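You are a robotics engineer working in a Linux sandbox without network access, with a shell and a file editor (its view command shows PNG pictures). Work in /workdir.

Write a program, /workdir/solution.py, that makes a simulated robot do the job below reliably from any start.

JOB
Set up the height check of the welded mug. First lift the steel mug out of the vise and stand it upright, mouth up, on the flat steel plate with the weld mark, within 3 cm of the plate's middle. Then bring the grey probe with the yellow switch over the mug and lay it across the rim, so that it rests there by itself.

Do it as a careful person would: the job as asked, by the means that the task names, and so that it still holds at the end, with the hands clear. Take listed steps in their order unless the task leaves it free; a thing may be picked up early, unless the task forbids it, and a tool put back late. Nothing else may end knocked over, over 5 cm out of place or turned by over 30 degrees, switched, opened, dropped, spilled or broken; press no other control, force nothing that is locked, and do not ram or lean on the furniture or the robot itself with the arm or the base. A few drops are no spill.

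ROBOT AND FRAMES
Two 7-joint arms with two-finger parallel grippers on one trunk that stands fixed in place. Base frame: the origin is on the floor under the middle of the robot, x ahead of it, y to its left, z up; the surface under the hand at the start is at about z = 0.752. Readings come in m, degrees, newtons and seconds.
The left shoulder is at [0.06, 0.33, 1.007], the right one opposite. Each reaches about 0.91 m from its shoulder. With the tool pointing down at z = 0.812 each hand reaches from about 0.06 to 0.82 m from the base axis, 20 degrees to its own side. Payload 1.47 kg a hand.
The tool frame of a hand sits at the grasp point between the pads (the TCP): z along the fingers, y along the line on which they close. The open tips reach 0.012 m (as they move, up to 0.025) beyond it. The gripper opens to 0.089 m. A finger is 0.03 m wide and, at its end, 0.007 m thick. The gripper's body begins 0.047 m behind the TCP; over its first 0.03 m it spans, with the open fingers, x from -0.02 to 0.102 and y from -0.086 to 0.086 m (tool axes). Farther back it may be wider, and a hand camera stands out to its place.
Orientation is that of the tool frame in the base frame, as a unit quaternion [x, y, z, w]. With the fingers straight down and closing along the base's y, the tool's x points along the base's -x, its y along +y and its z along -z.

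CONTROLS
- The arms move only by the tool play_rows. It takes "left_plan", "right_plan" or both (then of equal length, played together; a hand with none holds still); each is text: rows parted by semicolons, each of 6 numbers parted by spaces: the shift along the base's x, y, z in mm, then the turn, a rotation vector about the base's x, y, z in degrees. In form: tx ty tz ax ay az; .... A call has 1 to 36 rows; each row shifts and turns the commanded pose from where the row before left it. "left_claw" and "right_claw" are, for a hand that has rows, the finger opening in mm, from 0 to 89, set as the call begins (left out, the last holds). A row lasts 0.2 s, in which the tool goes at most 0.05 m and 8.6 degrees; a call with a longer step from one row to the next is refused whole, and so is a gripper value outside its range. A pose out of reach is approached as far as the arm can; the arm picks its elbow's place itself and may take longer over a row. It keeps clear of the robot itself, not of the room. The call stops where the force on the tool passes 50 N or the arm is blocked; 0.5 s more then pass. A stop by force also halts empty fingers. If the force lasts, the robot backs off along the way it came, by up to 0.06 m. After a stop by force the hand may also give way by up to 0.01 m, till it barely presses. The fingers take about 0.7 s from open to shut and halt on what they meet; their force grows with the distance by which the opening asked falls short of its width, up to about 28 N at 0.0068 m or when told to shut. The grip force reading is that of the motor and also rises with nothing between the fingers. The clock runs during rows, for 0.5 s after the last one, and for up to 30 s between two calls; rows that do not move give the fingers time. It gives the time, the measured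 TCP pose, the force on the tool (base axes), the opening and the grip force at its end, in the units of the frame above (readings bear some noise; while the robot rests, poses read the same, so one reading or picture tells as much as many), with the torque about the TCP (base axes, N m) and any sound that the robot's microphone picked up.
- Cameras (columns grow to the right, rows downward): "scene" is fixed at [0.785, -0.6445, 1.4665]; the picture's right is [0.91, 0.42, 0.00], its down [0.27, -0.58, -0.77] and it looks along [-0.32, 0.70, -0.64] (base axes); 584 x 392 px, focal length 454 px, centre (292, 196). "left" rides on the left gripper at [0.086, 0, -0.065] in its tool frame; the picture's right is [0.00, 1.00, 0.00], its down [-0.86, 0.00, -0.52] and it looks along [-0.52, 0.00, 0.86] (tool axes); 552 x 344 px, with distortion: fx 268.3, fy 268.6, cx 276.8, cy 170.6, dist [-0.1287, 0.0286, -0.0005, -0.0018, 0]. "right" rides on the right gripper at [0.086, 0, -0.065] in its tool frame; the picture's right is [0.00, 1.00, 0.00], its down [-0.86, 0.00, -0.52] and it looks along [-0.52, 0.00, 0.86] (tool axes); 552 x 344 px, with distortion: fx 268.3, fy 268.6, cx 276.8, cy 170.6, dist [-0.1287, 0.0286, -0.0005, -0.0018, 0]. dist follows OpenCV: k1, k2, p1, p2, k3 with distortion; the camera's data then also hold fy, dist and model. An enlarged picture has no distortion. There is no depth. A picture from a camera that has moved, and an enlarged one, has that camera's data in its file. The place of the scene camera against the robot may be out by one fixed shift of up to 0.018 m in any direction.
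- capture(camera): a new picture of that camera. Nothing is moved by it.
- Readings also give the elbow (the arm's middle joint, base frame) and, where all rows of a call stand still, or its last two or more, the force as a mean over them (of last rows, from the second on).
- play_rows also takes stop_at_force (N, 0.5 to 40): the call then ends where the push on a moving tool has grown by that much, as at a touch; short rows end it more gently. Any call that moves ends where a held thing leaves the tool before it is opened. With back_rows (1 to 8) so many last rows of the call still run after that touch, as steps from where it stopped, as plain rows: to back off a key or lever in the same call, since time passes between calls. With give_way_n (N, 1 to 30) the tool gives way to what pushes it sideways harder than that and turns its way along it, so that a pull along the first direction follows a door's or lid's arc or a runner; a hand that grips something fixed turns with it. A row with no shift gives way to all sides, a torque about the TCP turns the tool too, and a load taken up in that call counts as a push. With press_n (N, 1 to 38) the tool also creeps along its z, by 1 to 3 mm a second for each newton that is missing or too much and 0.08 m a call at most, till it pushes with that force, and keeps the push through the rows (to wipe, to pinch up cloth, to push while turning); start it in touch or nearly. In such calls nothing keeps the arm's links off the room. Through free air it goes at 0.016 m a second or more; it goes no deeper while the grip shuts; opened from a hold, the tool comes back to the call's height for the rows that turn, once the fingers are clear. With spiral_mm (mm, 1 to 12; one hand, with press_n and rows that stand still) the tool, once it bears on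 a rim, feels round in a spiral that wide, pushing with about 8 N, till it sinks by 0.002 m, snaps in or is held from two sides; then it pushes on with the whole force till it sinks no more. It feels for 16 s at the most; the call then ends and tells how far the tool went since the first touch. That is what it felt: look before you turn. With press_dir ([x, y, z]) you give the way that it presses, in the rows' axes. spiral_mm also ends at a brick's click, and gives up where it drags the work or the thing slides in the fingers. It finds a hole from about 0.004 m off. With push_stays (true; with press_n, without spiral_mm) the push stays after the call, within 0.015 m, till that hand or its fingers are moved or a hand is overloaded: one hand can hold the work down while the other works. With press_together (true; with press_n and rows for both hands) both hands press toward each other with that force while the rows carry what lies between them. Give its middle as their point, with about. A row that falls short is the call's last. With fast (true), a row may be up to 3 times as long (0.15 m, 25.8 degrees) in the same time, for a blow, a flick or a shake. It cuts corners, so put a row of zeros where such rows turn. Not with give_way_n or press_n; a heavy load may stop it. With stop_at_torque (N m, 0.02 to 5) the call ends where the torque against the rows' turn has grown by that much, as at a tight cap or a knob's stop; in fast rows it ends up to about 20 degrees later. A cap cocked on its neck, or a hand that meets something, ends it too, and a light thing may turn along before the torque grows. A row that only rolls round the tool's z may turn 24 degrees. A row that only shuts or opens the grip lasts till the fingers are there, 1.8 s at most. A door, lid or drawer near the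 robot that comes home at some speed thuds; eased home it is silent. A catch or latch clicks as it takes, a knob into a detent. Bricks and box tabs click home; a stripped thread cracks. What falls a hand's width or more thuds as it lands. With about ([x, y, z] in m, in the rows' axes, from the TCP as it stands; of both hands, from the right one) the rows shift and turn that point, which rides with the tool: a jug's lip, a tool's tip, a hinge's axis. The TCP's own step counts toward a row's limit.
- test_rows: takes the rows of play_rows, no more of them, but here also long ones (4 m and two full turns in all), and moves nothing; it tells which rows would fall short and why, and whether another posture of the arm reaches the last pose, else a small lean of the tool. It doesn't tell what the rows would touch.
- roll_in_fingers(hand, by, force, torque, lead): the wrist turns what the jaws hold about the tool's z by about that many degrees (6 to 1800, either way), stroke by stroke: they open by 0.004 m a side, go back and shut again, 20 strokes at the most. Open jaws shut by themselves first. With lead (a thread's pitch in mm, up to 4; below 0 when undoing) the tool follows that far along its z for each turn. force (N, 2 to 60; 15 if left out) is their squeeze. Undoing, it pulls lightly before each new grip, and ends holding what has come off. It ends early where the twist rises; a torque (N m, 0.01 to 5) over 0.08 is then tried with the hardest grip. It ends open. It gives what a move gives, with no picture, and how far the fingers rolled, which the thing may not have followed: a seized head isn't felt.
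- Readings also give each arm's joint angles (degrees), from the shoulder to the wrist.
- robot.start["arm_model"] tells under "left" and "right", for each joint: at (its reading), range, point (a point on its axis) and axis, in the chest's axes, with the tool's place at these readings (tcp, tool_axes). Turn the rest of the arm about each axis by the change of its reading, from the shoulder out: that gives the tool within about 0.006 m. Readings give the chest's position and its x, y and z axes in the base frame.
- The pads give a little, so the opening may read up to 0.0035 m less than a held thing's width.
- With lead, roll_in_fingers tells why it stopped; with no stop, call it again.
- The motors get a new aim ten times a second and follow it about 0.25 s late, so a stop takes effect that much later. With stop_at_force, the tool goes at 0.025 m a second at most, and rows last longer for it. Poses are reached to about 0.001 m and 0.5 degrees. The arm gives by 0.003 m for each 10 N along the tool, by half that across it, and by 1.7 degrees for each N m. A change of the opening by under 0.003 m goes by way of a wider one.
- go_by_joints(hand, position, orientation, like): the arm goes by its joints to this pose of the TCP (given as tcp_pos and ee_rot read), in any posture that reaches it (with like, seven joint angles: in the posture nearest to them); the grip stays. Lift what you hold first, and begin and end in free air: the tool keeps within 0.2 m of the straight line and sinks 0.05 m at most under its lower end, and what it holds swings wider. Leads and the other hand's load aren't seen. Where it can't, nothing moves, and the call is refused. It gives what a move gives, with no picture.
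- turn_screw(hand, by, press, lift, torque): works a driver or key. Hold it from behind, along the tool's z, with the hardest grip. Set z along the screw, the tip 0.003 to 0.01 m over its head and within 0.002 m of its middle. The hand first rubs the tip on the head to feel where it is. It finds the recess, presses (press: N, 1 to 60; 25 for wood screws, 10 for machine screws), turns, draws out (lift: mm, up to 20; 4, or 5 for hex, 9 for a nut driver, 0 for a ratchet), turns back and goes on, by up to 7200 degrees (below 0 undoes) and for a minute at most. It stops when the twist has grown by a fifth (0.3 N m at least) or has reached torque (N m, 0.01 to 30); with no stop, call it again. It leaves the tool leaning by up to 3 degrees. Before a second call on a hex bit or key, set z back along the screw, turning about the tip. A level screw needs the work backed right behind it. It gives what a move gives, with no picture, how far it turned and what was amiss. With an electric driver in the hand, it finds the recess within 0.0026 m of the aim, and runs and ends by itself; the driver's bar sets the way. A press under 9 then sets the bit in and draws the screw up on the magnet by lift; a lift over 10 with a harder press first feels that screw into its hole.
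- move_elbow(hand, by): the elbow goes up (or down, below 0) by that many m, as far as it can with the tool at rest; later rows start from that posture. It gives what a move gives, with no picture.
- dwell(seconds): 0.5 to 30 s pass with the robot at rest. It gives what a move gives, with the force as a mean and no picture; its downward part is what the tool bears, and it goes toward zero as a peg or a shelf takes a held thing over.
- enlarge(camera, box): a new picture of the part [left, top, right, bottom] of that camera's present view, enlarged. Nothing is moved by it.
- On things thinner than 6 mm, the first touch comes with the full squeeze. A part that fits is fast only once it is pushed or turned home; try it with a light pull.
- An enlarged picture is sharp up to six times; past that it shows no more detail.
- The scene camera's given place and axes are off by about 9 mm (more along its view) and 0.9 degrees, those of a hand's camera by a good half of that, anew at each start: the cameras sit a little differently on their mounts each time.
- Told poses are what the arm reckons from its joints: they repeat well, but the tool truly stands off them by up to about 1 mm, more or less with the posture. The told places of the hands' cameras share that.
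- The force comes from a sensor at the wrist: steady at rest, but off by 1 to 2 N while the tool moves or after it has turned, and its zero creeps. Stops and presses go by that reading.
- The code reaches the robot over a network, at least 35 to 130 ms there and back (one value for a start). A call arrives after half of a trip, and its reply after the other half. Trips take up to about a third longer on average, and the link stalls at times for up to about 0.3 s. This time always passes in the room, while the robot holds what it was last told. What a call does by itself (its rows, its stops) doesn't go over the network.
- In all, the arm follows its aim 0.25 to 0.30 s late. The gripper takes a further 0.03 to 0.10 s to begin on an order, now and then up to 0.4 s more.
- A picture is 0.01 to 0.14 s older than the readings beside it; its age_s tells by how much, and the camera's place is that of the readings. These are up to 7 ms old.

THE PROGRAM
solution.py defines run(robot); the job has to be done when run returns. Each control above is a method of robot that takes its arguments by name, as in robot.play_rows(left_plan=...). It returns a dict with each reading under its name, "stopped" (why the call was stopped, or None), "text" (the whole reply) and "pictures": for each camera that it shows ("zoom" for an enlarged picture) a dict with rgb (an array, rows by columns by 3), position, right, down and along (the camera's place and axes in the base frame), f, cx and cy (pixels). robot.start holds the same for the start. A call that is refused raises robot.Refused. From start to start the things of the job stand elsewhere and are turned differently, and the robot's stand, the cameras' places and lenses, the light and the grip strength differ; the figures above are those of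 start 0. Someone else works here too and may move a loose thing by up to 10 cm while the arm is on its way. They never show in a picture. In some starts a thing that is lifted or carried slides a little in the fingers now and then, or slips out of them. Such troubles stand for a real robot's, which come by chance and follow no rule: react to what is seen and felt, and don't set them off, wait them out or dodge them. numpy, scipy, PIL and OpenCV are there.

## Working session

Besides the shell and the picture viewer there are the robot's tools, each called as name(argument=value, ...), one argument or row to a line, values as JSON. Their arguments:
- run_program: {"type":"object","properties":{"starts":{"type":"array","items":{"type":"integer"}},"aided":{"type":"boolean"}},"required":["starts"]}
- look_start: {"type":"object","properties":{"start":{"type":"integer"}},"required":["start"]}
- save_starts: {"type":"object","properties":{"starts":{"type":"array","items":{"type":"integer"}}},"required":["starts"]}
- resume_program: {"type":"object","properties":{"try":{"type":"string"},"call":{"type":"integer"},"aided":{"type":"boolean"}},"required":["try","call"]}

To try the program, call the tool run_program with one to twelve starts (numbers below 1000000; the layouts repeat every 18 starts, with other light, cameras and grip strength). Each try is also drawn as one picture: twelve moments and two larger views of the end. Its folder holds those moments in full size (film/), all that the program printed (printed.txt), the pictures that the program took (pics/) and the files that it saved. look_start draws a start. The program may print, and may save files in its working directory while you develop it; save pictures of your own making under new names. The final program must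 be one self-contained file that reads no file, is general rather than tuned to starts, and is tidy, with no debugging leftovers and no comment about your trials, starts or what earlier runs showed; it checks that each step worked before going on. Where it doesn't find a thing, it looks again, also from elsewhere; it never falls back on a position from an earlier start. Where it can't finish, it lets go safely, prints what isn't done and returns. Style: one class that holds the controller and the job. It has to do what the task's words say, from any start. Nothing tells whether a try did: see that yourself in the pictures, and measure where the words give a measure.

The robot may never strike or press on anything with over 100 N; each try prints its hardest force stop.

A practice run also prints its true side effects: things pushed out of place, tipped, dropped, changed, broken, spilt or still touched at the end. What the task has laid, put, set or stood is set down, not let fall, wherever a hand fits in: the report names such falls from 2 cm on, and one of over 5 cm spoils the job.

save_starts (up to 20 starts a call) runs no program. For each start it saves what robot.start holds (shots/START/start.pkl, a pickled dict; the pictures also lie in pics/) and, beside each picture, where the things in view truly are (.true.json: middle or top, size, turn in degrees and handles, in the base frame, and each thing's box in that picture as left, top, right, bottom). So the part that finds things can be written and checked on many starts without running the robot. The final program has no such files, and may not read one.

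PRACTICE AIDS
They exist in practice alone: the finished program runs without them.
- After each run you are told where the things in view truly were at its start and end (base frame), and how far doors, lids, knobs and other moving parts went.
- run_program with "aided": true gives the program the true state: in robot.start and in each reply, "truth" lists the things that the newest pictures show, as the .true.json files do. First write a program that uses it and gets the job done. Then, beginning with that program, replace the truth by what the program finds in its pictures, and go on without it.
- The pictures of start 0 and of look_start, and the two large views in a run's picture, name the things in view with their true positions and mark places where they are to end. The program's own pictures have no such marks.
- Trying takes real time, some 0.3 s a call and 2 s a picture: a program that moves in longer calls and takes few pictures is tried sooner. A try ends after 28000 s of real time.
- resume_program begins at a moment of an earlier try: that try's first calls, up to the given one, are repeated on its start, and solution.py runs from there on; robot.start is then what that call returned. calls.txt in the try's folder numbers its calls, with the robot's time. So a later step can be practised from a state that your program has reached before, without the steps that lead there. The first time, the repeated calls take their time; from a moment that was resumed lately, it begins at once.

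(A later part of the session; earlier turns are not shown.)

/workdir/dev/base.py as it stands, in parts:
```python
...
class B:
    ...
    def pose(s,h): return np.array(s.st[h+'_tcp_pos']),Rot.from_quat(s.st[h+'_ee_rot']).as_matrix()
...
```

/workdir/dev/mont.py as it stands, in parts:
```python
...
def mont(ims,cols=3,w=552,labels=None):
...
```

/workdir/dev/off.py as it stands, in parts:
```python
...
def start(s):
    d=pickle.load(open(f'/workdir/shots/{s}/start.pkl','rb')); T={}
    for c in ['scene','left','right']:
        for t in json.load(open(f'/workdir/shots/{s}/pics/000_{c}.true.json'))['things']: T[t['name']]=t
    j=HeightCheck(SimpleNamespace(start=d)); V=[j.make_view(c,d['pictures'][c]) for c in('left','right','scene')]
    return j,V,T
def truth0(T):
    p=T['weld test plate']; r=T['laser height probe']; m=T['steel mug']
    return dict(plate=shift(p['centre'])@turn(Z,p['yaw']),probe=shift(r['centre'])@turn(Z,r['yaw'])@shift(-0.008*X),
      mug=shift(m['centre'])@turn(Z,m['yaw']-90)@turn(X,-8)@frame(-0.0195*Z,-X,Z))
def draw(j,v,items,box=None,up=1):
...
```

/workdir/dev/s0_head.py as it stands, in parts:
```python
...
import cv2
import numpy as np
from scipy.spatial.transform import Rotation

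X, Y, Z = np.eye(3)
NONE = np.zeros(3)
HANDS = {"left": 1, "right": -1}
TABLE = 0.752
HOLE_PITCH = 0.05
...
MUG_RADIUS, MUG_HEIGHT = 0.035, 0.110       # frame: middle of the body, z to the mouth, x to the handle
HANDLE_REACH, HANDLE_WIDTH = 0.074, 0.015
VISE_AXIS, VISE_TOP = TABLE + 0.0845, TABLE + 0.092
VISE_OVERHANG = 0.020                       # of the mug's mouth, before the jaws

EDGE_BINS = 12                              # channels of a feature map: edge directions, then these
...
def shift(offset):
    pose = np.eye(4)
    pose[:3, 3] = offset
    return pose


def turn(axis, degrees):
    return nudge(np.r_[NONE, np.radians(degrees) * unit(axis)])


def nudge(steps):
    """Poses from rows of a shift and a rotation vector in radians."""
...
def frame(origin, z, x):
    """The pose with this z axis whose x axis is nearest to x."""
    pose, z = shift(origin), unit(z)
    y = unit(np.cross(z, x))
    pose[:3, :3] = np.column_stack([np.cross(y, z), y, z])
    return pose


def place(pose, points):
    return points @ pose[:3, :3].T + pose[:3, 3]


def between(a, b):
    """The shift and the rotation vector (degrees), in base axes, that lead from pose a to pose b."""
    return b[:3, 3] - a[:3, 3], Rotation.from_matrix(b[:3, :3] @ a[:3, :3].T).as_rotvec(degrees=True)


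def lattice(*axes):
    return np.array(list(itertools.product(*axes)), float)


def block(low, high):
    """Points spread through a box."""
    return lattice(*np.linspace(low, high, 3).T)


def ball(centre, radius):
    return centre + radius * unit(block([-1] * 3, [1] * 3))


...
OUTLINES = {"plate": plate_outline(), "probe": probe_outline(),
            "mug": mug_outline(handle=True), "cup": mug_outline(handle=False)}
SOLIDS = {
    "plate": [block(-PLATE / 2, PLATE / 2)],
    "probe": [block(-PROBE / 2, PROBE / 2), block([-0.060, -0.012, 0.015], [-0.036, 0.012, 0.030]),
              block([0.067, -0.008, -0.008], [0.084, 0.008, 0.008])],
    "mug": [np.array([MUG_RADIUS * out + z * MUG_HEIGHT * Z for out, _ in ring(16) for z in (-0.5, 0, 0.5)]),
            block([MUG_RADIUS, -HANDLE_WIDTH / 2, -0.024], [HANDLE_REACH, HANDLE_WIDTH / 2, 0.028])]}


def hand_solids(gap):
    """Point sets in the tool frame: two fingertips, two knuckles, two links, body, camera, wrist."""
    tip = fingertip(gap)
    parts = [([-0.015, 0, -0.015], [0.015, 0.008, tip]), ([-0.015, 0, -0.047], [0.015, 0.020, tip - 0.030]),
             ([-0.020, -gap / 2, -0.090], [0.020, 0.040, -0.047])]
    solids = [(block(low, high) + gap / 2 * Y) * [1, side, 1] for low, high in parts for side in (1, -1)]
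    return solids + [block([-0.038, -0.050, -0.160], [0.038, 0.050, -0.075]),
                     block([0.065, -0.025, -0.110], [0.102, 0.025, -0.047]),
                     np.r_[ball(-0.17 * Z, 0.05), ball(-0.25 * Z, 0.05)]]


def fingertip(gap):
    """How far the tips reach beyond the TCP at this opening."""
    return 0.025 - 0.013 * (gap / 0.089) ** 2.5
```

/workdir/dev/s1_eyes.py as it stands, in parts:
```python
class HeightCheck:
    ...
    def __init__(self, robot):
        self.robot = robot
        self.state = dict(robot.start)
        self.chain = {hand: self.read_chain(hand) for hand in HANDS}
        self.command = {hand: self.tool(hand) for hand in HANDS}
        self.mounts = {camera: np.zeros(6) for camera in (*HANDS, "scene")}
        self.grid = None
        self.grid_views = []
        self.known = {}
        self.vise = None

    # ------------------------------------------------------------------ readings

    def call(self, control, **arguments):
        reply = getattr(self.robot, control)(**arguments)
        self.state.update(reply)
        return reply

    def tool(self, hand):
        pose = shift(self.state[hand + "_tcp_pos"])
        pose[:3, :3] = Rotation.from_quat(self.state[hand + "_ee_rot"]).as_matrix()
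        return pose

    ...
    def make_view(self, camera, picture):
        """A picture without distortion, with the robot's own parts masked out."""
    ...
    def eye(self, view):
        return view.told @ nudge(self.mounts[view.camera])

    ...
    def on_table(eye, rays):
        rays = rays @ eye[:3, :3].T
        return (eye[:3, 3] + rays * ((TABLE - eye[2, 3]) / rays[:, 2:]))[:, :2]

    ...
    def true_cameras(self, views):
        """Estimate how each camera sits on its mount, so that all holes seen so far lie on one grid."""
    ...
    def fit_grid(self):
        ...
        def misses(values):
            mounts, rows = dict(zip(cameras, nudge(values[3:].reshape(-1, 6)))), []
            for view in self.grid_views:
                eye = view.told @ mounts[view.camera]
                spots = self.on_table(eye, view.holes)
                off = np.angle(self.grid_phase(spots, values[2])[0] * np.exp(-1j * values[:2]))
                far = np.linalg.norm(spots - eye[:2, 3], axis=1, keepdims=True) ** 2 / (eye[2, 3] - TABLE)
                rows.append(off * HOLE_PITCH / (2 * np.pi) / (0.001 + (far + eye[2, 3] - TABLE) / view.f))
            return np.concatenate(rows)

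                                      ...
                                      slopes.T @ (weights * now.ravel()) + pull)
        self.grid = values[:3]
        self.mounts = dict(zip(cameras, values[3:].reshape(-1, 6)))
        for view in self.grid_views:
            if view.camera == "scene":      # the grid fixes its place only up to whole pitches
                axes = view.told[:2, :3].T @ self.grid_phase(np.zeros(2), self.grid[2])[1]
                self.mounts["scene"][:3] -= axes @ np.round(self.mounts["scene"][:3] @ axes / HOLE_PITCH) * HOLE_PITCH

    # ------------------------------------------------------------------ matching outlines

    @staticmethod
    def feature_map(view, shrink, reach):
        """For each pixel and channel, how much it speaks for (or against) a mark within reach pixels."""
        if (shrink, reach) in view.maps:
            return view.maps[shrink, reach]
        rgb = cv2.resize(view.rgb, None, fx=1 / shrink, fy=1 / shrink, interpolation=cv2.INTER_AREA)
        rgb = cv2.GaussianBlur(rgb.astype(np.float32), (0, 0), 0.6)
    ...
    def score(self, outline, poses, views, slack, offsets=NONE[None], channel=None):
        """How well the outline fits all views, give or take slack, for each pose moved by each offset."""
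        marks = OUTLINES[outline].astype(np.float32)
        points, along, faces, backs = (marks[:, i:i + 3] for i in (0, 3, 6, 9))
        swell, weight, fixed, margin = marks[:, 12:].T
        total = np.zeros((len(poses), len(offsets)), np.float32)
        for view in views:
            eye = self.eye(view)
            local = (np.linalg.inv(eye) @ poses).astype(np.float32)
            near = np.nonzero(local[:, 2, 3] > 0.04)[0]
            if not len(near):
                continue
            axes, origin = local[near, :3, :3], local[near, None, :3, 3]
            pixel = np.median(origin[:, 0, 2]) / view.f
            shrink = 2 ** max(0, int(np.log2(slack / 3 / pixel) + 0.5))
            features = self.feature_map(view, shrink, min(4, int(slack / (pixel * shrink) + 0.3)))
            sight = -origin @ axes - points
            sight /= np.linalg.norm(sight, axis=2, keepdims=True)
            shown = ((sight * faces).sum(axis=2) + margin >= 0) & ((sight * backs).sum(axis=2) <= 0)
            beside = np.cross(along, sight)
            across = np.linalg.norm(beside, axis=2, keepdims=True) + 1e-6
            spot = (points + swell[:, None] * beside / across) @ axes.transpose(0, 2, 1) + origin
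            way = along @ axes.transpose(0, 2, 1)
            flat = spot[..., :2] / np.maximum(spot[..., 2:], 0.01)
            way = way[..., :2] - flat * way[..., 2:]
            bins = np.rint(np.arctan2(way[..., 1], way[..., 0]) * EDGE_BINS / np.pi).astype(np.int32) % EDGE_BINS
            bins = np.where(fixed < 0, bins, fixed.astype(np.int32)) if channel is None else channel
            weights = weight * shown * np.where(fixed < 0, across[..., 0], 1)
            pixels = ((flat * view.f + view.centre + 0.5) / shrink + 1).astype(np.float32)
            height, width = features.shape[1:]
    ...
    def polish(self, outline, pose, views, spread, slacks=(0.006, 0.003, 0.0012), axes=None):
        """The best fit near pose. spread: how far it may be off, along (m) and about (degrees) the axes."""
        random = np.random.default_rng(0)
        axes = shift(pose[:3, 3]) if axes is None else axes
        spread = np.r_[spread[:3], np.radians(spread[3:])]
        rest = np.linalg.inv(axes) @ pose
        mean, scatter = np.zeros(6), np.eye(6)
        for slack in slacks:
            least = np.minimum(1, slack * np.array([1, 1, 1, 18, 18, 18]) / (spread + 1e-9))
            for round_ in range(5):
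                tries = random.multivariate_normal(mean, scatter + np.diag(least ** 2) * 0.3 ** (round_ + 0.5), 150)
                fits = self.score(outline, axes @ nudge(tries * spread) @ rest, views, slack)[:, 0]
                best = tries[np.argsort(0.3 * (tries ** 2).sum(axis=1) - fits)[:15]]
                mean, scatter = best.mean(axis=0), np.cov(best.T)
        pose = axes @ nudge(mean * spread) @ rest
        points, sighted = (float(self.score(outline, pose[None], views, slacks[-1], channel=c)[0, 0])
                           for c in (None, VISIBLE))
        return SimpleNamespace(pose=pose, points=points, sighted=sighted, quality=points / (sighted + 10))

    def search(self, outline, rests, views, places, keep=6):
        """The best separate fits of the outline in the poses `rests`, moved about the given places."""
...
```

View /workdir/start0/pics/000_scene.png

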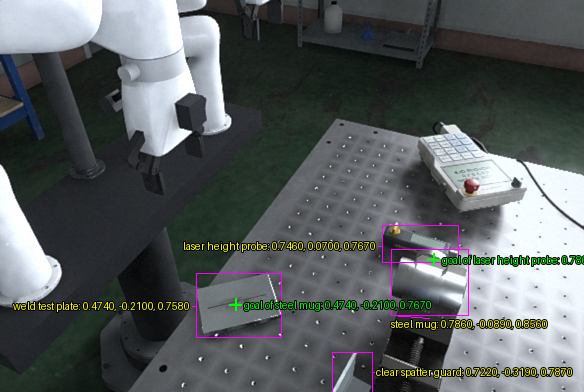

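View /workdir/pics/m.png

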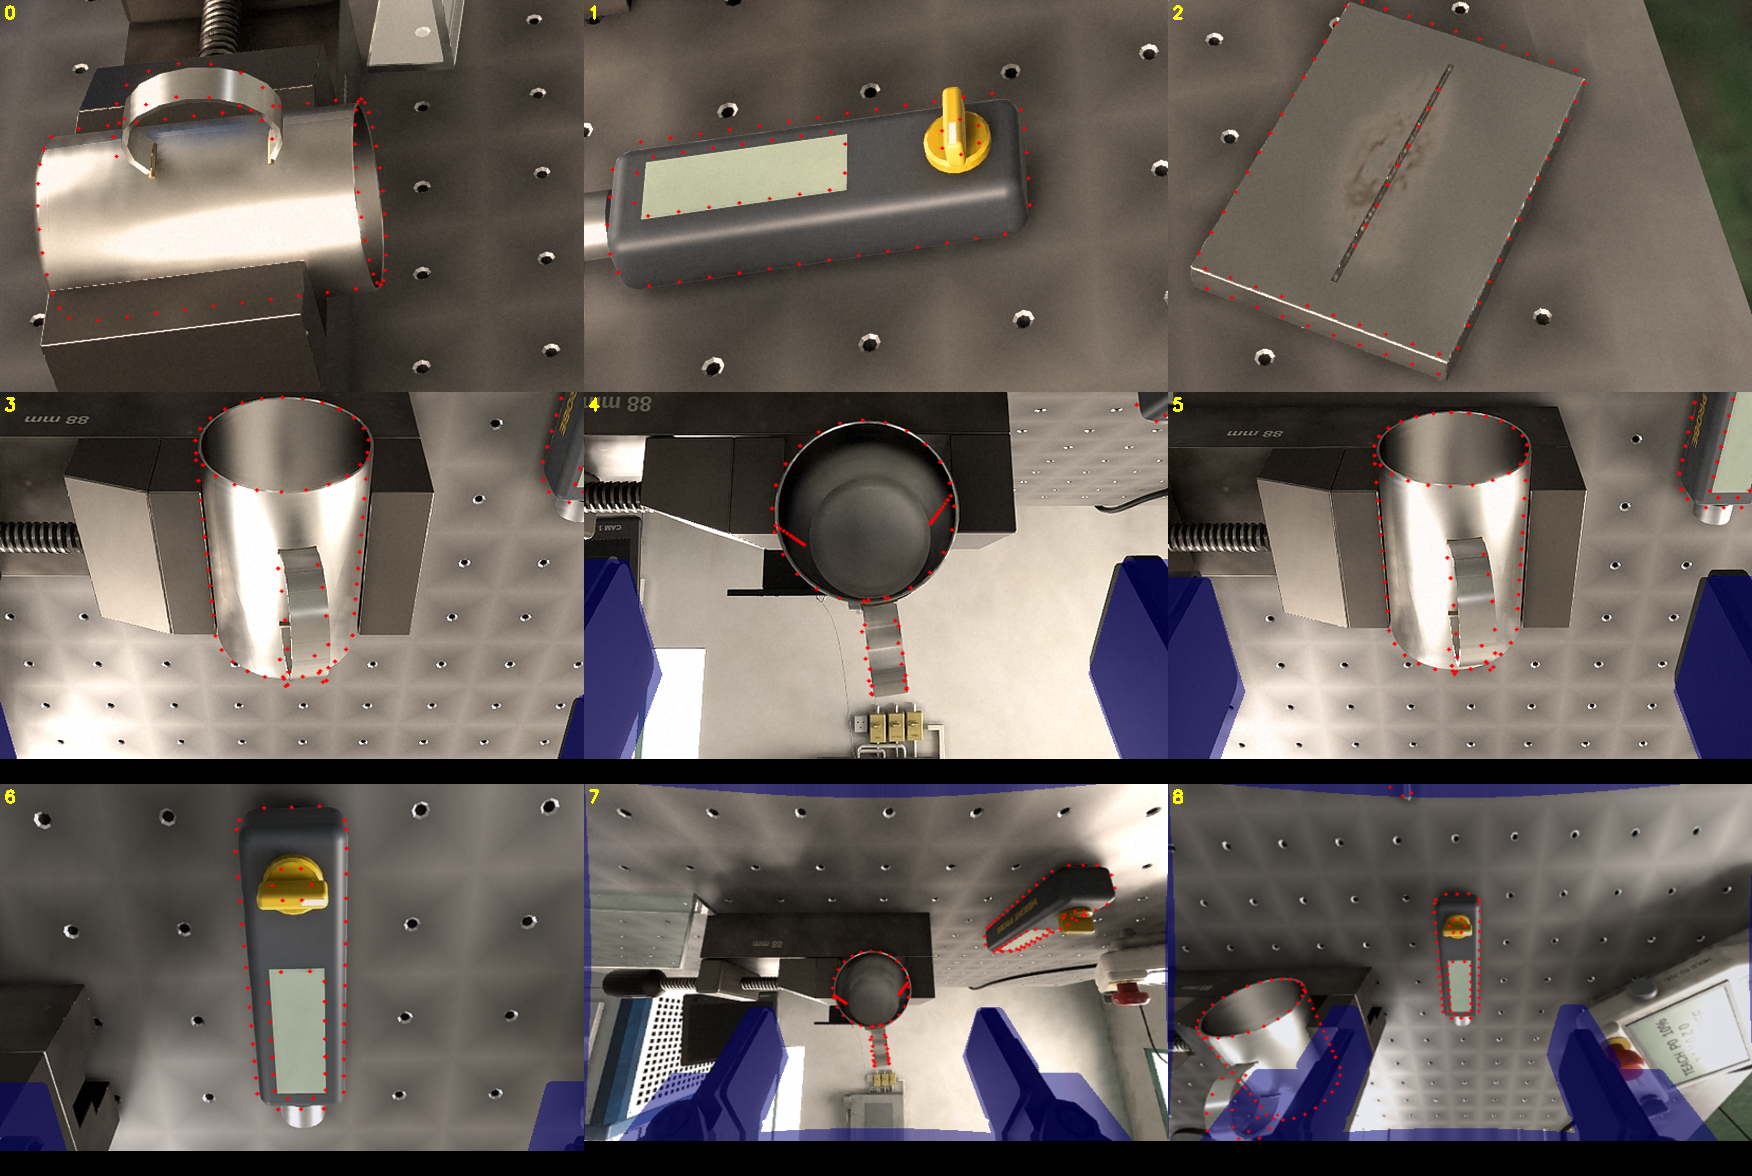

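```bash
cd /workdir; cat shots/0/pics/000_scene.true.json | head -c 3000; echo; ls runs/007_start36 runs/007_start36/*; cat dev/mont.py; python -c "
import pickle
d=pickle.load(open('shots/0/start.pkl','rb'))
print(d['arm_model'])
print({k:v for k,v in d['pictures']['left'].items() if k!='rgb'})
"
```

```text
{"time_s": 0.0, "things": [{"name": "steel mug", "centre": [0.786, -0.089, 0.856], "size": [0.109, 0.07, 0.11], "yaw": 90.0, "tilt": 90, "foot_top_z": [0.797, 0.915], "box": [391, 249, 468, 315]}, {"name": "weld test plate", "centre": [0.474, -0.21, 0.758], "size": [0.14, 0.1, 0.012], "yaw": 41.0, "tilt": 0, "foot_top_z": [0.752, 0.764], "box": [196, 273, 281, 337]}, {"name": "laser height probe", "centre": [0.746, 0.07, 0.767], "size": [0.151, 0.04, 0.03], "yaw": 0.0, "tilt": 0, "foot_top_z": [0.752, 0.782], "box": [382, 225, 458, 262]}, {"name": "clear spatter guard", "centre": [0.722, -0.319, 0.787], "size": [0.13, 0.038, 0.07], "yaw": -96.0, "tilt": 0, "foot_top_z": [0.752, 0.822], "box": [332, 352, 372, 392]}]}
runs/007_start36/calls.txt
runs/007_start36/film.png
runs/007_start36/log.pkl
runs/007_start36/long.txt
runs/007_start36/printed.txt
runs/007_start36/solution.py

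runs/007_start36:
calls.txt
film
film.png
log.pkl
long.txt
pics
printed.txt
solution.py

runs/007_start36/film:
00_0s.png
01_8s.png
02_15s.png
03_20s.png
04_27s.png
05_33s.png
06_40s.png
07_49s.png
08_50s.png
09_56s.png
10_64s.png
11_64s.png

runs/007_start36/pics:
000_left.json
000_left.png
000_right.json
000_right.png
000_scene.json
000_scene.png
005_scene.json
005_scene.png
013_right.json
013_right.png
024_scene.json
024_scene.png
035_scene.json
035_scene.png
044_scene.json
044_scene.png
045_left.json
045_left.png
import sys,pickle,cv2,numpy as np
def mont(ims,cols=3,w=552,labels=None):
    out=[]
    for i,im in enumerate(ims):
        h=int(im.shape[0]*w/im.shape[1]); im=cv2.resize(im,(w,h),interpolation=cv2.INTER_AREA if w<im.shape[1] else cv2.INTER_CUBIC)
        cv2.putText(im,str(labels[i] if labels else i),(4,18),0,0.55,(0,255,255),2); out.append(im)
    H=max(i.shape[0] for i in out)
    out=[np.pad(i,((0,H-i.shape[0]),(0,0),(0,0))) for i in out]
    while len(out)%cols: out.append(out[0]*0)
    return np.vstack([np.hstack(out[i:i+cols]) for i in range(0,len(out),cols)])
if __name__=='__main__':
    L=pickle.load(open(sys.argv[1],'rb'))
    idx=[int(a) for a in sys.argv[2:]] or range(len(L))
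    cv2.imwrite('/workdir/pics/m.png',mont([L[i]['pic']['rgb'][:,:,::-1].copy() for i in idx],labels=list(idx)))
{'left': {'at': [41.97, -17.6, -6.32, 104.67, -2.03, 92.7, -144.2], 'range': [[-175.0, 175.0], [-116.0, 118.0], [-175.0, 175.0], [-3.0, 181.0], [-175.0, 175.0], [-95.0, 178.0], [-175.0, 175.0]], 'point': [[0.06, 0.33, 0.0], [0.06, 0.33, 0.0], [-0.0059, 0.3892, 0.2793], [0.035, 0.3603, 0.2951], [0.3107, 0.1643, 0.3893], [0.3107, 0.1643, 0.3893], [0.3726, 0.1198, 0.2924]], 'axis': [[0.0, 0.0, -1.0], [0.6687, 0.7435, 0.0], [0.2248, -0.2022, -0.9532], [0.5866, 0.8092, -0.0333], [-0.8096, 0.5849, -0.0492], [0.5855, 0.8107, 0.0021], [-0.0029, -0.0005, 1.0]], 'slides': [False, False, False, False, False, False, False], 'tcp': [0.373, 0.1199, 0.1426], 'tool_axes': [[-1.0, 0.0006, -0.0029], [0.0006, 1.0, 0.0005], [0.0029, 0.0005, -1.0]]}, 'right': {'at': [77.67, -36.01, -44.77, 122.63, -24.59, 85.13, -138.79], 'range': [[-175.0, 175.0], [-116.0, 118.0], [-175.0, 175.0], [-3.0, 181.0], [-175.0, 175.0], [-95.0, 178.0], [-175.0, 175.0]], 'point': [[0.06, -0.33, 0.0], [0.06, -0.33, 0.0], [0.0232, -0.4983, 0.237], [0.0658, -0.4768, 0.2589], [0.3485, -0.2726, 0.3002], [0.3485, -0.2726, 0.3002], [0.4058, -0.2226, 0.2032]], 'axis': [[0.0, 0.0, 1.0], [-0.9769, 0.2135, 0.0], [-0.1255, -0.5744, 0.8089], [-0.5719, 0.7081, 0.4141], [0.7504, 0.6556, -0.0845], [-0.6579, 0.7531, -0.0006], [0.0007, -0.0001, -1.0]], 'slides': [False, False, False, False, False, False, False], 'tcp': [0.4059, -0.2226, 0.0534], 'tool_axes': [[-1.0, 0.0012, -0.0007], [0.0012, 1.0, -0.0001], [0.0007, -0.0001, -1.0]]}}
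{'position': array([0.2859, 0.1194, 1.2149]), 'right': array([2.e-03, 1.e+00, 1.e-04]), 'down': array([ 0.8538, -0.0018,  0.5205]), 'along': array([ 0.5205, -0.001 , -0.8538]), 'f': 268.3, 'cx': 276.8, 'cy': 170.6, 'fy': 268.6, 'dist': array([-0.1287,  0.0286, -0.0005, -0.0018,  0.    ]), 'model': 'radial', 'age_s': 0.088}
```

```bash
cd /workdir; df -h . | tail -1; du -sh runs shots; cat > dev/t2.py <<'EOF'
from off import *
import sys
ims=[]
for s in map(int,sys.argv[1:]):
    j,V,T=start(s); j.true_cameras(V); G=truth0(T)
    places=lattice(np.arange(0.2,1.0,0.04),np.arange(-0.8,0.9,0.04)); places=places[np.linalg.norm(places,axis=1)<1.0]
    out=[]
    for name,rests in (('plate',[shift(0.758*Z)@turn(Z,a) for a in range(0,180,10)]),('mug',[turn(Z,a)@frame(VISE_AXIS*Z,-X,Z) for a in range(-80,81,10)])):
        t=time.time(); C=j.search(name,rests,V,places); t1=time.time()
        F=[j.polish(name,c,V,[.006,.006,.002,0,0,5],slacks=(.003,.0015)) for c in C]
        out.append('%s %.1f+%.1fs '%(name,t1-t,time.time()-t1)+' '.join('%d:%.0f/%.2f'%(np.linalg.norm(f.pose[:3,3]-G[name][:3,3])*1000,f.points,f.quality) for f in F))
    print(s,' | '.join(out),flush=True)
EOF
cd dev; export OMP_NUM_THREADS=1; (python t2.py 0 1 2 3 4 5 6 7 8 > /tmp/a.txt &  python t2.py 9 10 11 12 13 14 15 16 17 > /tmp/b.txt; wait); cat /tmp/a.txt /tmp/b.txt
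```

```text
/dev/vda        252G  1.8G   80G   3% /
318M	runs
100M	shots
0 plate 2.4+1.6s 5:60/0.35 335:20/0.14 21:25/0.15 26:24/0.14 329:9/0.09 354:15/0.10 | mug 2.1+0.7s 5:33/0.23 263:6/0.07 73:13/0.08 237:7/0.06 546:13/0.16 271:6/0.05
1 plate 2.4+2.0s 5:62/0.36 55:17/0.10 44:16/0.09 429:11/0.13 32:16/0.09 32:17/0.10 | mug 2.6+0.6s 5:27/0.22 58:11/0.08 503:13/0.15 35:9/0.08 384:8/0.06 211:5/0.06
2 plate 2.5+2.3s 5:61/0.36 51:15/0.09 47:15/0.09 303:11/0.08 358:7/0.06 757:12/0.12 | mug 2.7+0.8s 6:32/0.23 59:10/0.08 281:9/0.06 15:8/0.05 108:9/0.06 500:12/0.19
3 plate 2.4+1.7s 2:57/0.34 23:23/0.13 300:15/0.12 22:22/0.13 52:14/0.08 263:10/0.07 | mug 2.4+0.6s 1:26/0.19 53:8/0.07 52:7/0.05 206:4/0.03 551:12/0.15 93:13/0.09
4 plate 2.3+1.4s 4:59/0.36 51:18/0.11 3:58/0.35 49:15/0.09 31:19/0.11 28:23/0.14 | mug 2.1+1.1s 4:36/0.23 233:8/0.11 532:14/0.14 226:6/0.09 218:9/0.09 1116:12/0.17
5 plate 2.4+1.7s 3:59/0.35 49:20/0.12 353:14/0.08 367:9/0.06 49:12/0.07 141:17/0.12 | mug 2.2+0.8s 2:39/0.21 65:13/0.07 44:8/0.05 79:10/0.06 579:11/0.19 737:11/0.29
6 plate 2.5+1.7s 4:59/0.34 41:18/0.10 4:59/0.34 521:13/0.13 47:13/0.08 147:18/0.11 | mug 2.6+1.0s 4:29/0.20 426:14/0.27 211:11/0.07 343:15/0.11 597:12/0.25 603:12/0.29
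7 plate 2.3+1.9s 4:60/0.37 317:27/0.18 304:18/0.12 277:15/0.11 359:15/0.10 48:15/0.09 | mug 2.8+0.8s 2:40/0.24 208:11/0.07 403:16/0.23 383:15/0.19 289:9/0.06 122:10/0.07
8 plate 2.4+1.6s 4:60/0.35 5:57/0.33 4:60/0.35 54:14/0.08 46:16/0.09 301:13/0.08 | mug 2.7+0.8s 4:21/0.17 432:11/0.17 597:10/0.14 630:10/0.11 101:7/0.05 286:10/0.06
9 plate 2.5+2.1s 5:59/0.35 365:19/0.13 347:18/0.14 50:14/0.09 492:14/0.09 311:12/0.09 | mug 2.7+0.6s 5:21/0.18 475:12/0.19 547:13/0.29 563:12/0.26 93:8/0.06 212:6/0.03
10 plate 2.5+1.9s 1:27/0.16 478:12/0.10 367:11/0.09 347:10/0.09 553:4/0.03 471:8/0.07 | mug 2.4+0.6s 1:18/0.13 628:15/0.19 72:7/0.06 50:11/0.08 145:8/0.06 579:11/0.27
11 plate 2.4+1.7s 5:69/0.40 26:27/0.16 5:69/0.40 242:13/0.08 252:16/0.12 32:18/0.11 | mug 2.4+0.6s 6:33/0.20 494:17/0.15 118:12/0.09 299:12/0.13 596:15/0.15 370:11/0.06
12 plate 2.3+1.9s 4:63/0.39 302:18/0.13 319:15/0.09 307:17/0.11 49:18/0.11 600:8/0.06 | mug 2.4+0.5s 3:40/0.23 9:23/0.13 119:13/0.09 212:12/0.08 622:9/0.07 69:12/0.07
13 plate 2.3+1.8s 6:55/0.34 386:12/0.09 17:22/0.14 318:14/0.11 6:49/0.30 445:9/0.09 | mug 2.6+0.6s 9:30/0.19 76:9/0.07 202:8/0.06 58:12/0.10 51:10/0.08 310:12/0.10
14 plate 2.4+2.3s 4:59/0.35 263:16/0.11 231:10/0.07 282:14/0.09 293:10/0.07 28:22/0.13 | mug 2.7+0.6s 5:30/0.21 410:15/0.24 219:7/0.05 338:9/0.05 556:11/0.22 366:11/0.10
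15 plate 2.6+2.1s 3:62/0.39 49:15/0.09 49:16/0.10 394:11/0.08 319:10/0.07 321:10/0.08 | mug 2.6+0.7s 3:27/0.17 12:22/0.14 53:10/0.07 595:14/0.30 18:6/0.03 437:16/0.23
16 plate 2.4+1.5s 4:64/0.39 22:28/0.17 44:18/0.11 27:20/0.13 97:13/0.09 25:16/0.09 | mug 2.3+1.0s 3:22/0.18 583:14/0.24 441:11/0.17 269:11/0.07 475:10/0.17 97:8/0.06
17 plate 2.4+2.0s 2:60/0.36 2:60/0.36 50:17/0.10 231:16/0.10 51:14/0.09 331:11/0.07 | mug 2.7+0.5s 3:25/0.18 284:11/0.08 603:11/0.16 236:10/0.07 212:9/0.06 311:6/0.06
```

```bash
cd /workdir/dev; cat > t3.py <<'EOF'
from off import *
import sys
ims=[]
for s in map(int,sys.argv[1:]):
    j,V,T=start(s); j.true_cameras(V); G=truth0(T); print(s,j.mounts,j.grid)
    for v in V:
        im=draw(j,v,[(n,G[n],(0,0,255)) for n in G])
        for r in v.holes: cv2.circle(im,tuple((v.centre+v.f*r[:2]/r[2]).round().astype(int)),4,(0,255,0),1)
        ims.append(im)
cv2.imwrite('../pics/m.png',mont(ims,w=620))
EOF
python t3.py 10 5 8
```

```text
10 {'left': array([ 0.001, -0.   , -0.008,  0.002, -0.001, -0.002]), 'right': array([-0.001,  0.   ,  0.006,  0.001, -0.013, -0.006]), 'scene': array([ 0.008, -0.026,  0.005,  0.008,  0.013,  0.025])} [-3.639 -3.032  1.568]
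5 {'left': array([-0.003, -0.001, -0.005,  0.002,  0.004,  0.004]), 'right': array([ 0.003,  0.003, -0.   , -0.002,  0.002,  0.004]), 'scene': array([-0.005,  0.015, -0.001, -0.003,  0.01 , -0.012])} [2.962 2.775 0.784]
8 {'left': array([-0.   , -0.002,  0.005,  0.001,  0.001,  0.006]), 'right': array([ 0.   ,  0.003, -0.004, -0.002, -0.002, -0.006]), 'scene': array([-0.014,  0.005, -0.   , -0.007,  0.003, -0.012])} [-3.439  1.599  0.003]
```

View /workdir/pics/m.png

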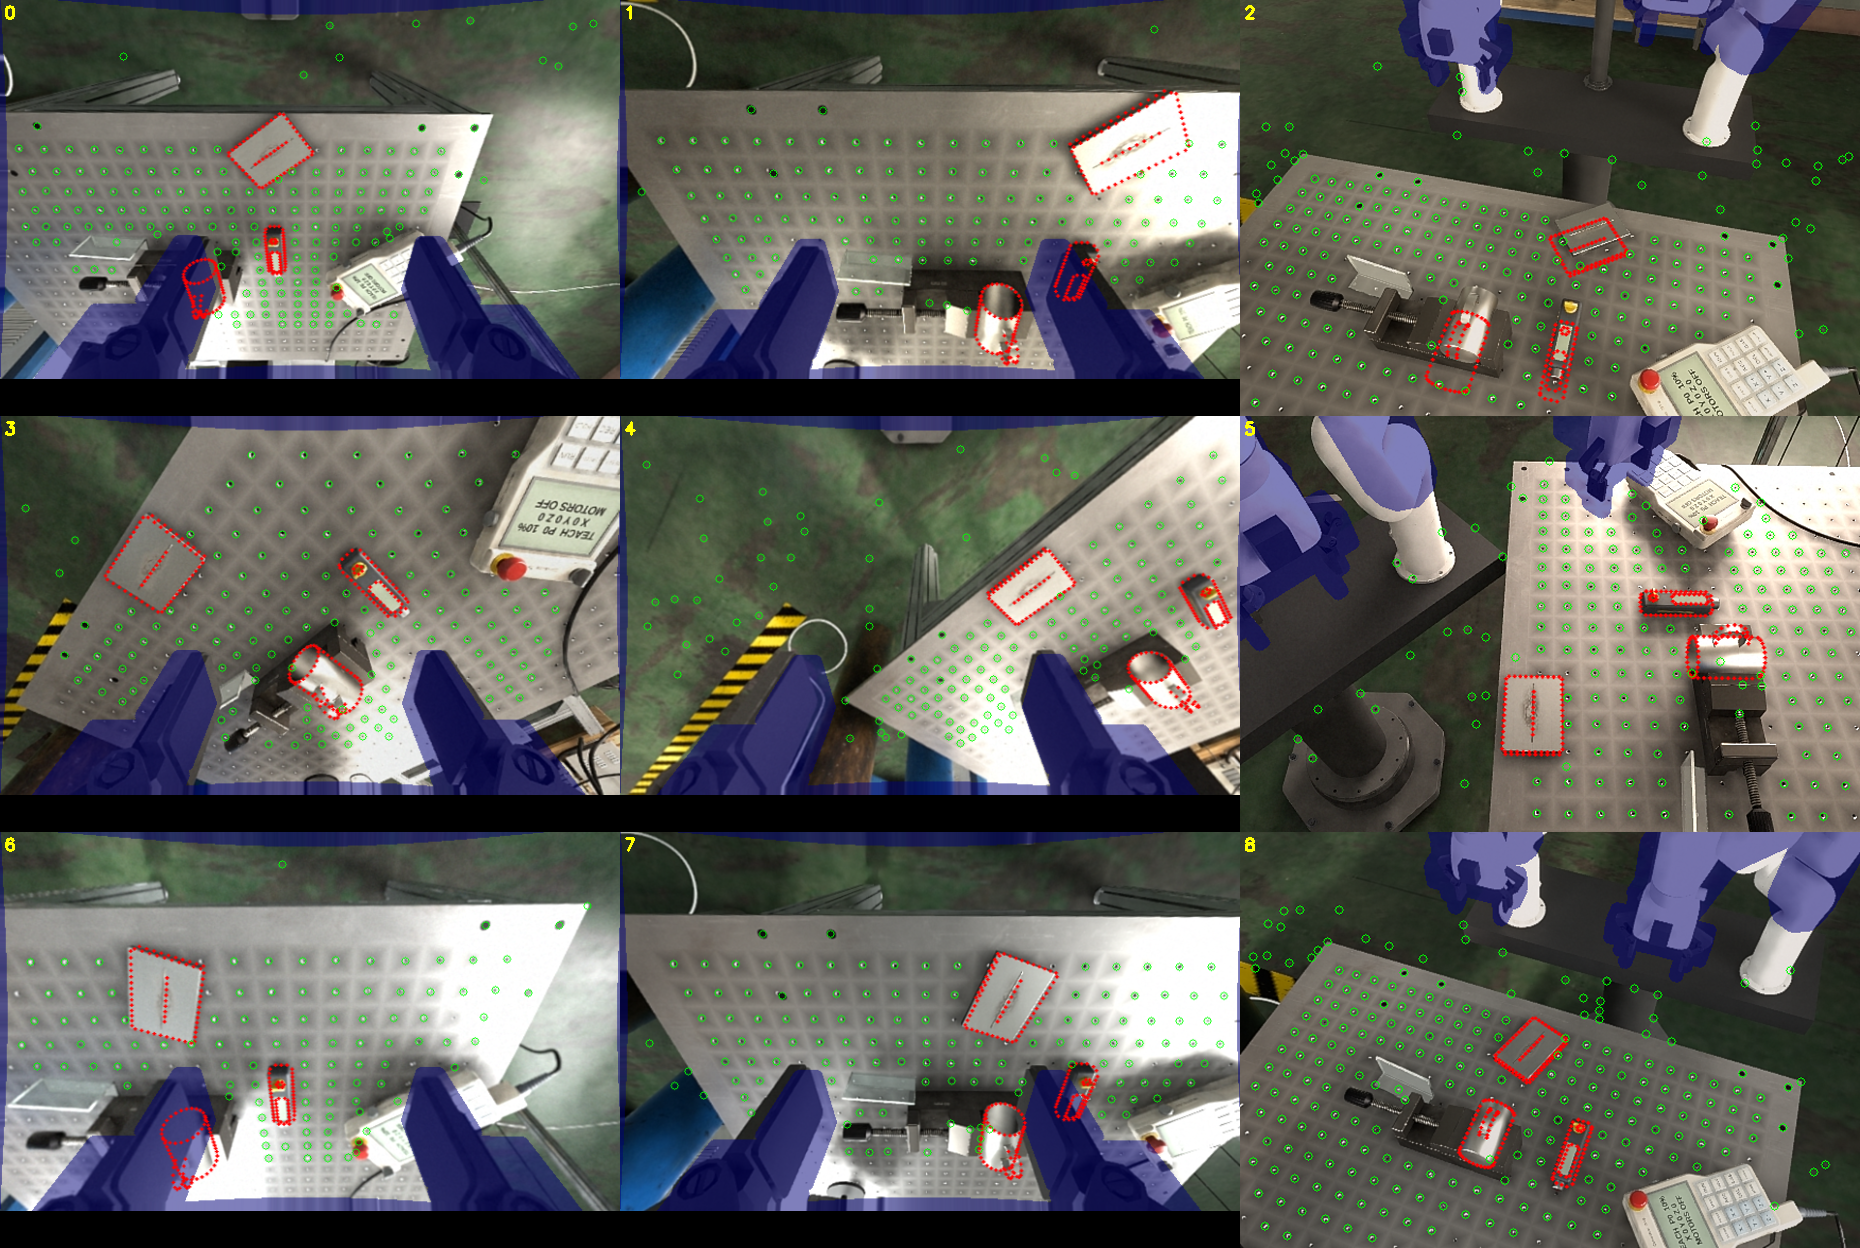

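```bash
cd /workdir/dev; python - <<'EOF'
import re
h=open('s0_head.py').read()
h=h.replace('''import numpy as np
from scipy.spatial.transform import Rotation
''','''import numpy as np
from scipy.spatial import KDTree
from scipy.spatial.transform import Rotation
''')
h=h.replace('''VISE_AXIS, VISE_TOP = TABLE + 0.0845, TABLE + 0.092
VISE_OVERHANG = 0.020                       # of the mug's mouth, before the jaws
''','''PROBE_BALANCE = 0.008                       # from the middle of its body toward the nose
VISE_AXIS = TABLE + 0.0845                  # height of the mug's axis in the vise
VISE_OVERHANG = 0.020                       # of the mug's mouth, before the jaws

CLUTTER_TOP = TABLE + 0.105                 # what else stands on the table is lower than this
SAFE_HEIGHT = TABLE + 0.280                 # for moves by joints
APPROACH = 0.08
FULLY_OPEN = 0.089
PLATE_TOLERANCE, RIM_TOLERANCE = 0.020, 0.016
ROUNDS = 10
''')
h=h.replace('''def lattice(*axes):''','''def apart(a, b):
    """The distance and the angle between two poses."""
    return tuple(np.linalg.norm(part) for part in between(a, b))


def beside(a, b):
    """The level distance between two poses."""
    return np.linalg.norm(a[:2, 3] - b[:2, 3])


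def blend(a, b, shifted, turned):
    """Pose a, shifted and turned by these shares of the way to pose b."""
    offset, rotation = between(a, b)
    return shift(a[:3, 3] + shifted * offset) @ nudge(np.r_[-a[:3, 3] * 0, turned * np.radians(rotation)]) @ shift(-a[:3, 3]) @ a


def glide(poses, pace, swing):
    """The path through the poses, in steps of at most this length and angle."""
    path = [poses[0]]
    for a, b in zip(poses, poses[1:]):
        distance, angle = apart(a, b)
        count = int(max(distance / pace, angle / swing)) + 1
        path += [blend(a, b, k / count, k / count) for k in range(1, count + 1)]
    return path


def headings(pose, step, low=0, high=360):
    """The pose turned about the vertical through its origin."""
    origin = shift(pose[:3, 3])
    return [origin @ turn(Z, angle) @ np.linalg.inv(origin) @ pose for angle in range(low, high, step)]


def lattice(*axes):''').replace('np.r_[-a[:3, 3] * 0, turned','np.r_[NONE, turned')
h=h.replace('''            block([MUG_RADIUS, -HANDLE_WIDTH / 2, -0.024], [HANDLE_REACH, HANDLE_WIDTH / 2, 0.028])]}
''','''            block([MUG_RADIUS, -HANDLE_WIDTH / 2, -0.024], [HANDLE_REACH, HANDLE_WIDTH / 2, 0.028])],
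    "vise": [block([TABLE - VISE_AXIS, low, -0.055], [top, high, MUG_HEIGHT / 2 - VISE_OVERHANG])
             for low, high, top in ((-0.08, -0.036, 0.008), (0.036, 0.08, 0.008), (-0.08, 0.08, -MUG_RADIUS))]}
''')
h=h.replace('''    return solids + [block([-0.038, -0.050, -0.160], [0.038, 0.050, -0.075]),
                     block([0.065, -0.025, -0.110], [0.102, 0.025, -0.047]),
                     np.r_[ball(-0.17 * Z, 0.05), ball(-0.25 * Z, 0.05)]]''','''    return np.array(solids + [block([-0.038, -0.050, -0.160], [0.038, 0.050, -0.075]),
                              block([0.065, -0.025, -0.110], [0.102, 0.025, -0.047]),
                              block([-0.045, -0.045, -0.290], [0.045, 0.045, -0.160])])''')
h=h.replace('(gap / 0.089) ** 2.5','(gap / FULLY_OPEN) ** 2.5')
h=h.rstrip('\n')+'''


def finger_reach(gap, lean):
    """How far the leading corner of the tips is beyond the TCP, along a line at this angle to the tool."""
    return fingertip(gap) * np.cos(np.radians(lean)) + 0.015 * np.sin(np.radians(lean))


def lowest(name, pose):
    return place(pose, np.concatenate(SOLIDS[name]))[:, 2].min()


def resting(name, pose, height=TABLE):
    """The pose, raised or lowered until the thing touches this height."""
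    return shift((height - lowest(name, pose)) * Z) @ pose


'''
open('s0_head.py','w').write(h)

e=open('s1_eyes.py').read()
a=e.index('''        for view in self.grid_views:
            if view.camera == "scene":      # the grid''')
b=e.index('    # ------------------------------------------------------------------ matching outlines')
e=e[:a]+'''        spots = np.concatenate([self.on_table(self.eye(view), view.holes) for view in self.grid_views])
        self.bare = KDTree(spots[np.linalg.norm(misses(values), axis=1) < 1])

    def register_scene(self, view):
        """The grid places the scene camera only up to whole pitches; the things found settle that."""
        steps = lattice(range(-2, 3), range(-2, 3), [0]) * HOLE_PITCH @ turn(Z, np.degrees(self.grid[2]))[:3, :3].T
        fits = sum(self.score(name, shift(step)[None] @ pose, [view], 0.006)[0, 0] * np.eye(len(steps))[i]
                   for name, pose in self.known.items() for i, step in enumerate(steps))
        self.mounts["scene"][:3] -= steps[np.argmax(fits)] @ view.told[:3, :3]

    def look(self, camera, point=None, radius=0.17):
        """A new view: the whole picture, or enlarged about the point. None where that is out of sight."""
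        if point is not None:
            first = self.robot.start["pictures"][camera]
            told = self.first_views[camera].told if camera == "scene" else self.tool(camera) @ self.lens_on_tool[camera]
            local = place(np.linalg.inv(told), point)
            size = np.array(first["rgb"].shape[1::-1])
            middle = [first["cx"], first["cy"]] + first["f"] * local[:2] / max(local[2], 1e-3)
            half = size / size[1] * first["f"] * radius / np.linalg.norm(local)
            if np.any(np.abs(middle - size / 2) > size / 2 + 0.3 * half):
                return None
            if half[1] < 0.4 * size[1]:
                middle = np.clip(middle, half, size - half)
                box = np.r_[middle - half, middle + half].astype(int).tolist()
                return self.make_view(camera, self.call("enlarge", camera=camera, box=box)["pictures"]["zoom"])
        view = self.make_view(camera, self.call("capture", camera=camera)["pictures"][camera])
        self.true_cameras([view])
        return view

    def look_at(self, point):
        return [view for view in (self.look(camera, point) for camera in ("scene", *HANDS)) if view]

'''+e[b:]
e=e.replace('''        self.grid_views = []
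        self.known = {}
        self.vise = None
''','''        self.grid_views = []
        self.bare = None                    # holes seen, where the table is bare
        self.first_views = {camera: self.make_view(camera, robot.start["pictures"][camera]) for camera in self.mounts}
        self.lens_on_tool = {hand: np.linalg.inv(self.tool(hand)) @ self.first_views[hand].told for hand in HANDS}
        self.known = {}                     # where each thing was last seen
        self.vise = None                    # frame: the mug's first place, z to its mouth, x up
        self.load = None                    # what a hand holds
        self.set_down = set()
        self.setbacks = 0
        self.random = np.random.default_rng(0)
''')
e=e.replace("beside = np.cross(along, sight)","outward = np.cross(along, sight)").replace("np.linalg.norm(beside, axis=2","np.linalg.norm(outward, axis=2").replace("swell[:, None] * beside / across","swell[:, None] * outward / across")
e=e.replace('''        marks = OUTLINES[outline].astype(np.float32)
''','''        marks = OUTLINES[outline][::2 if len(offsets) > 1 else 1].astype(np.float32)
''')
e=e.replace('''        random = np.random.default_rng(0)
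        axes =''','''        axes =''').replace('tries = random.multi','tries = self.random.multi')
open('s1_eyes.py','w').write(e)
EOF
grep -n "def mug_outline" -A18 s0_head.py | head -30
```

```text
174:def mug_outline(handle):
175-    half, rounding = MUG_HEIGHT / 2, 0.004
176-    marks = []
177-    for out, along in ring(24):
178-        rim = (MUG_RADIUS - 0.0005) * out + half * Z
179-        marks += [mark(rim, along, faces=Z, weight=1.5), mark(rim, along, faces=out, backs=Z, weight=1.5)]
180-        foot = (MUG_RADIUS - rounding) * out - (half - rounding) * Z
181-        marks += [mark(foot, along, faces=out, backs=-Z, swell=rounding),
182-                  mark(foot, -along, faces=-Z, backs=out, swell=rounding)]
183-    for end in (1, -1):
184-        marks += stroke(-end * (half - rounding) * Z, end * (half - rounding) * Z, swell=MUG_RADIUS, weight=0.8)
185-    if handle:
186-        bow = 0.0265
187-        for side, (out, along) in itertools.product((1, -1), ring(9, -105, 105)):
188-            point = [HANDLE_REACH - bow + bow * out[0], side * HANDLE_WIDTH / 2, 0.002 + bow * out[1]]
189-            marks.append(mark(point, along[[0, 2, 1]], faces=X, margin=0.6, weight=0.7))
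190-    return np.array(marks)
191-
192-
```

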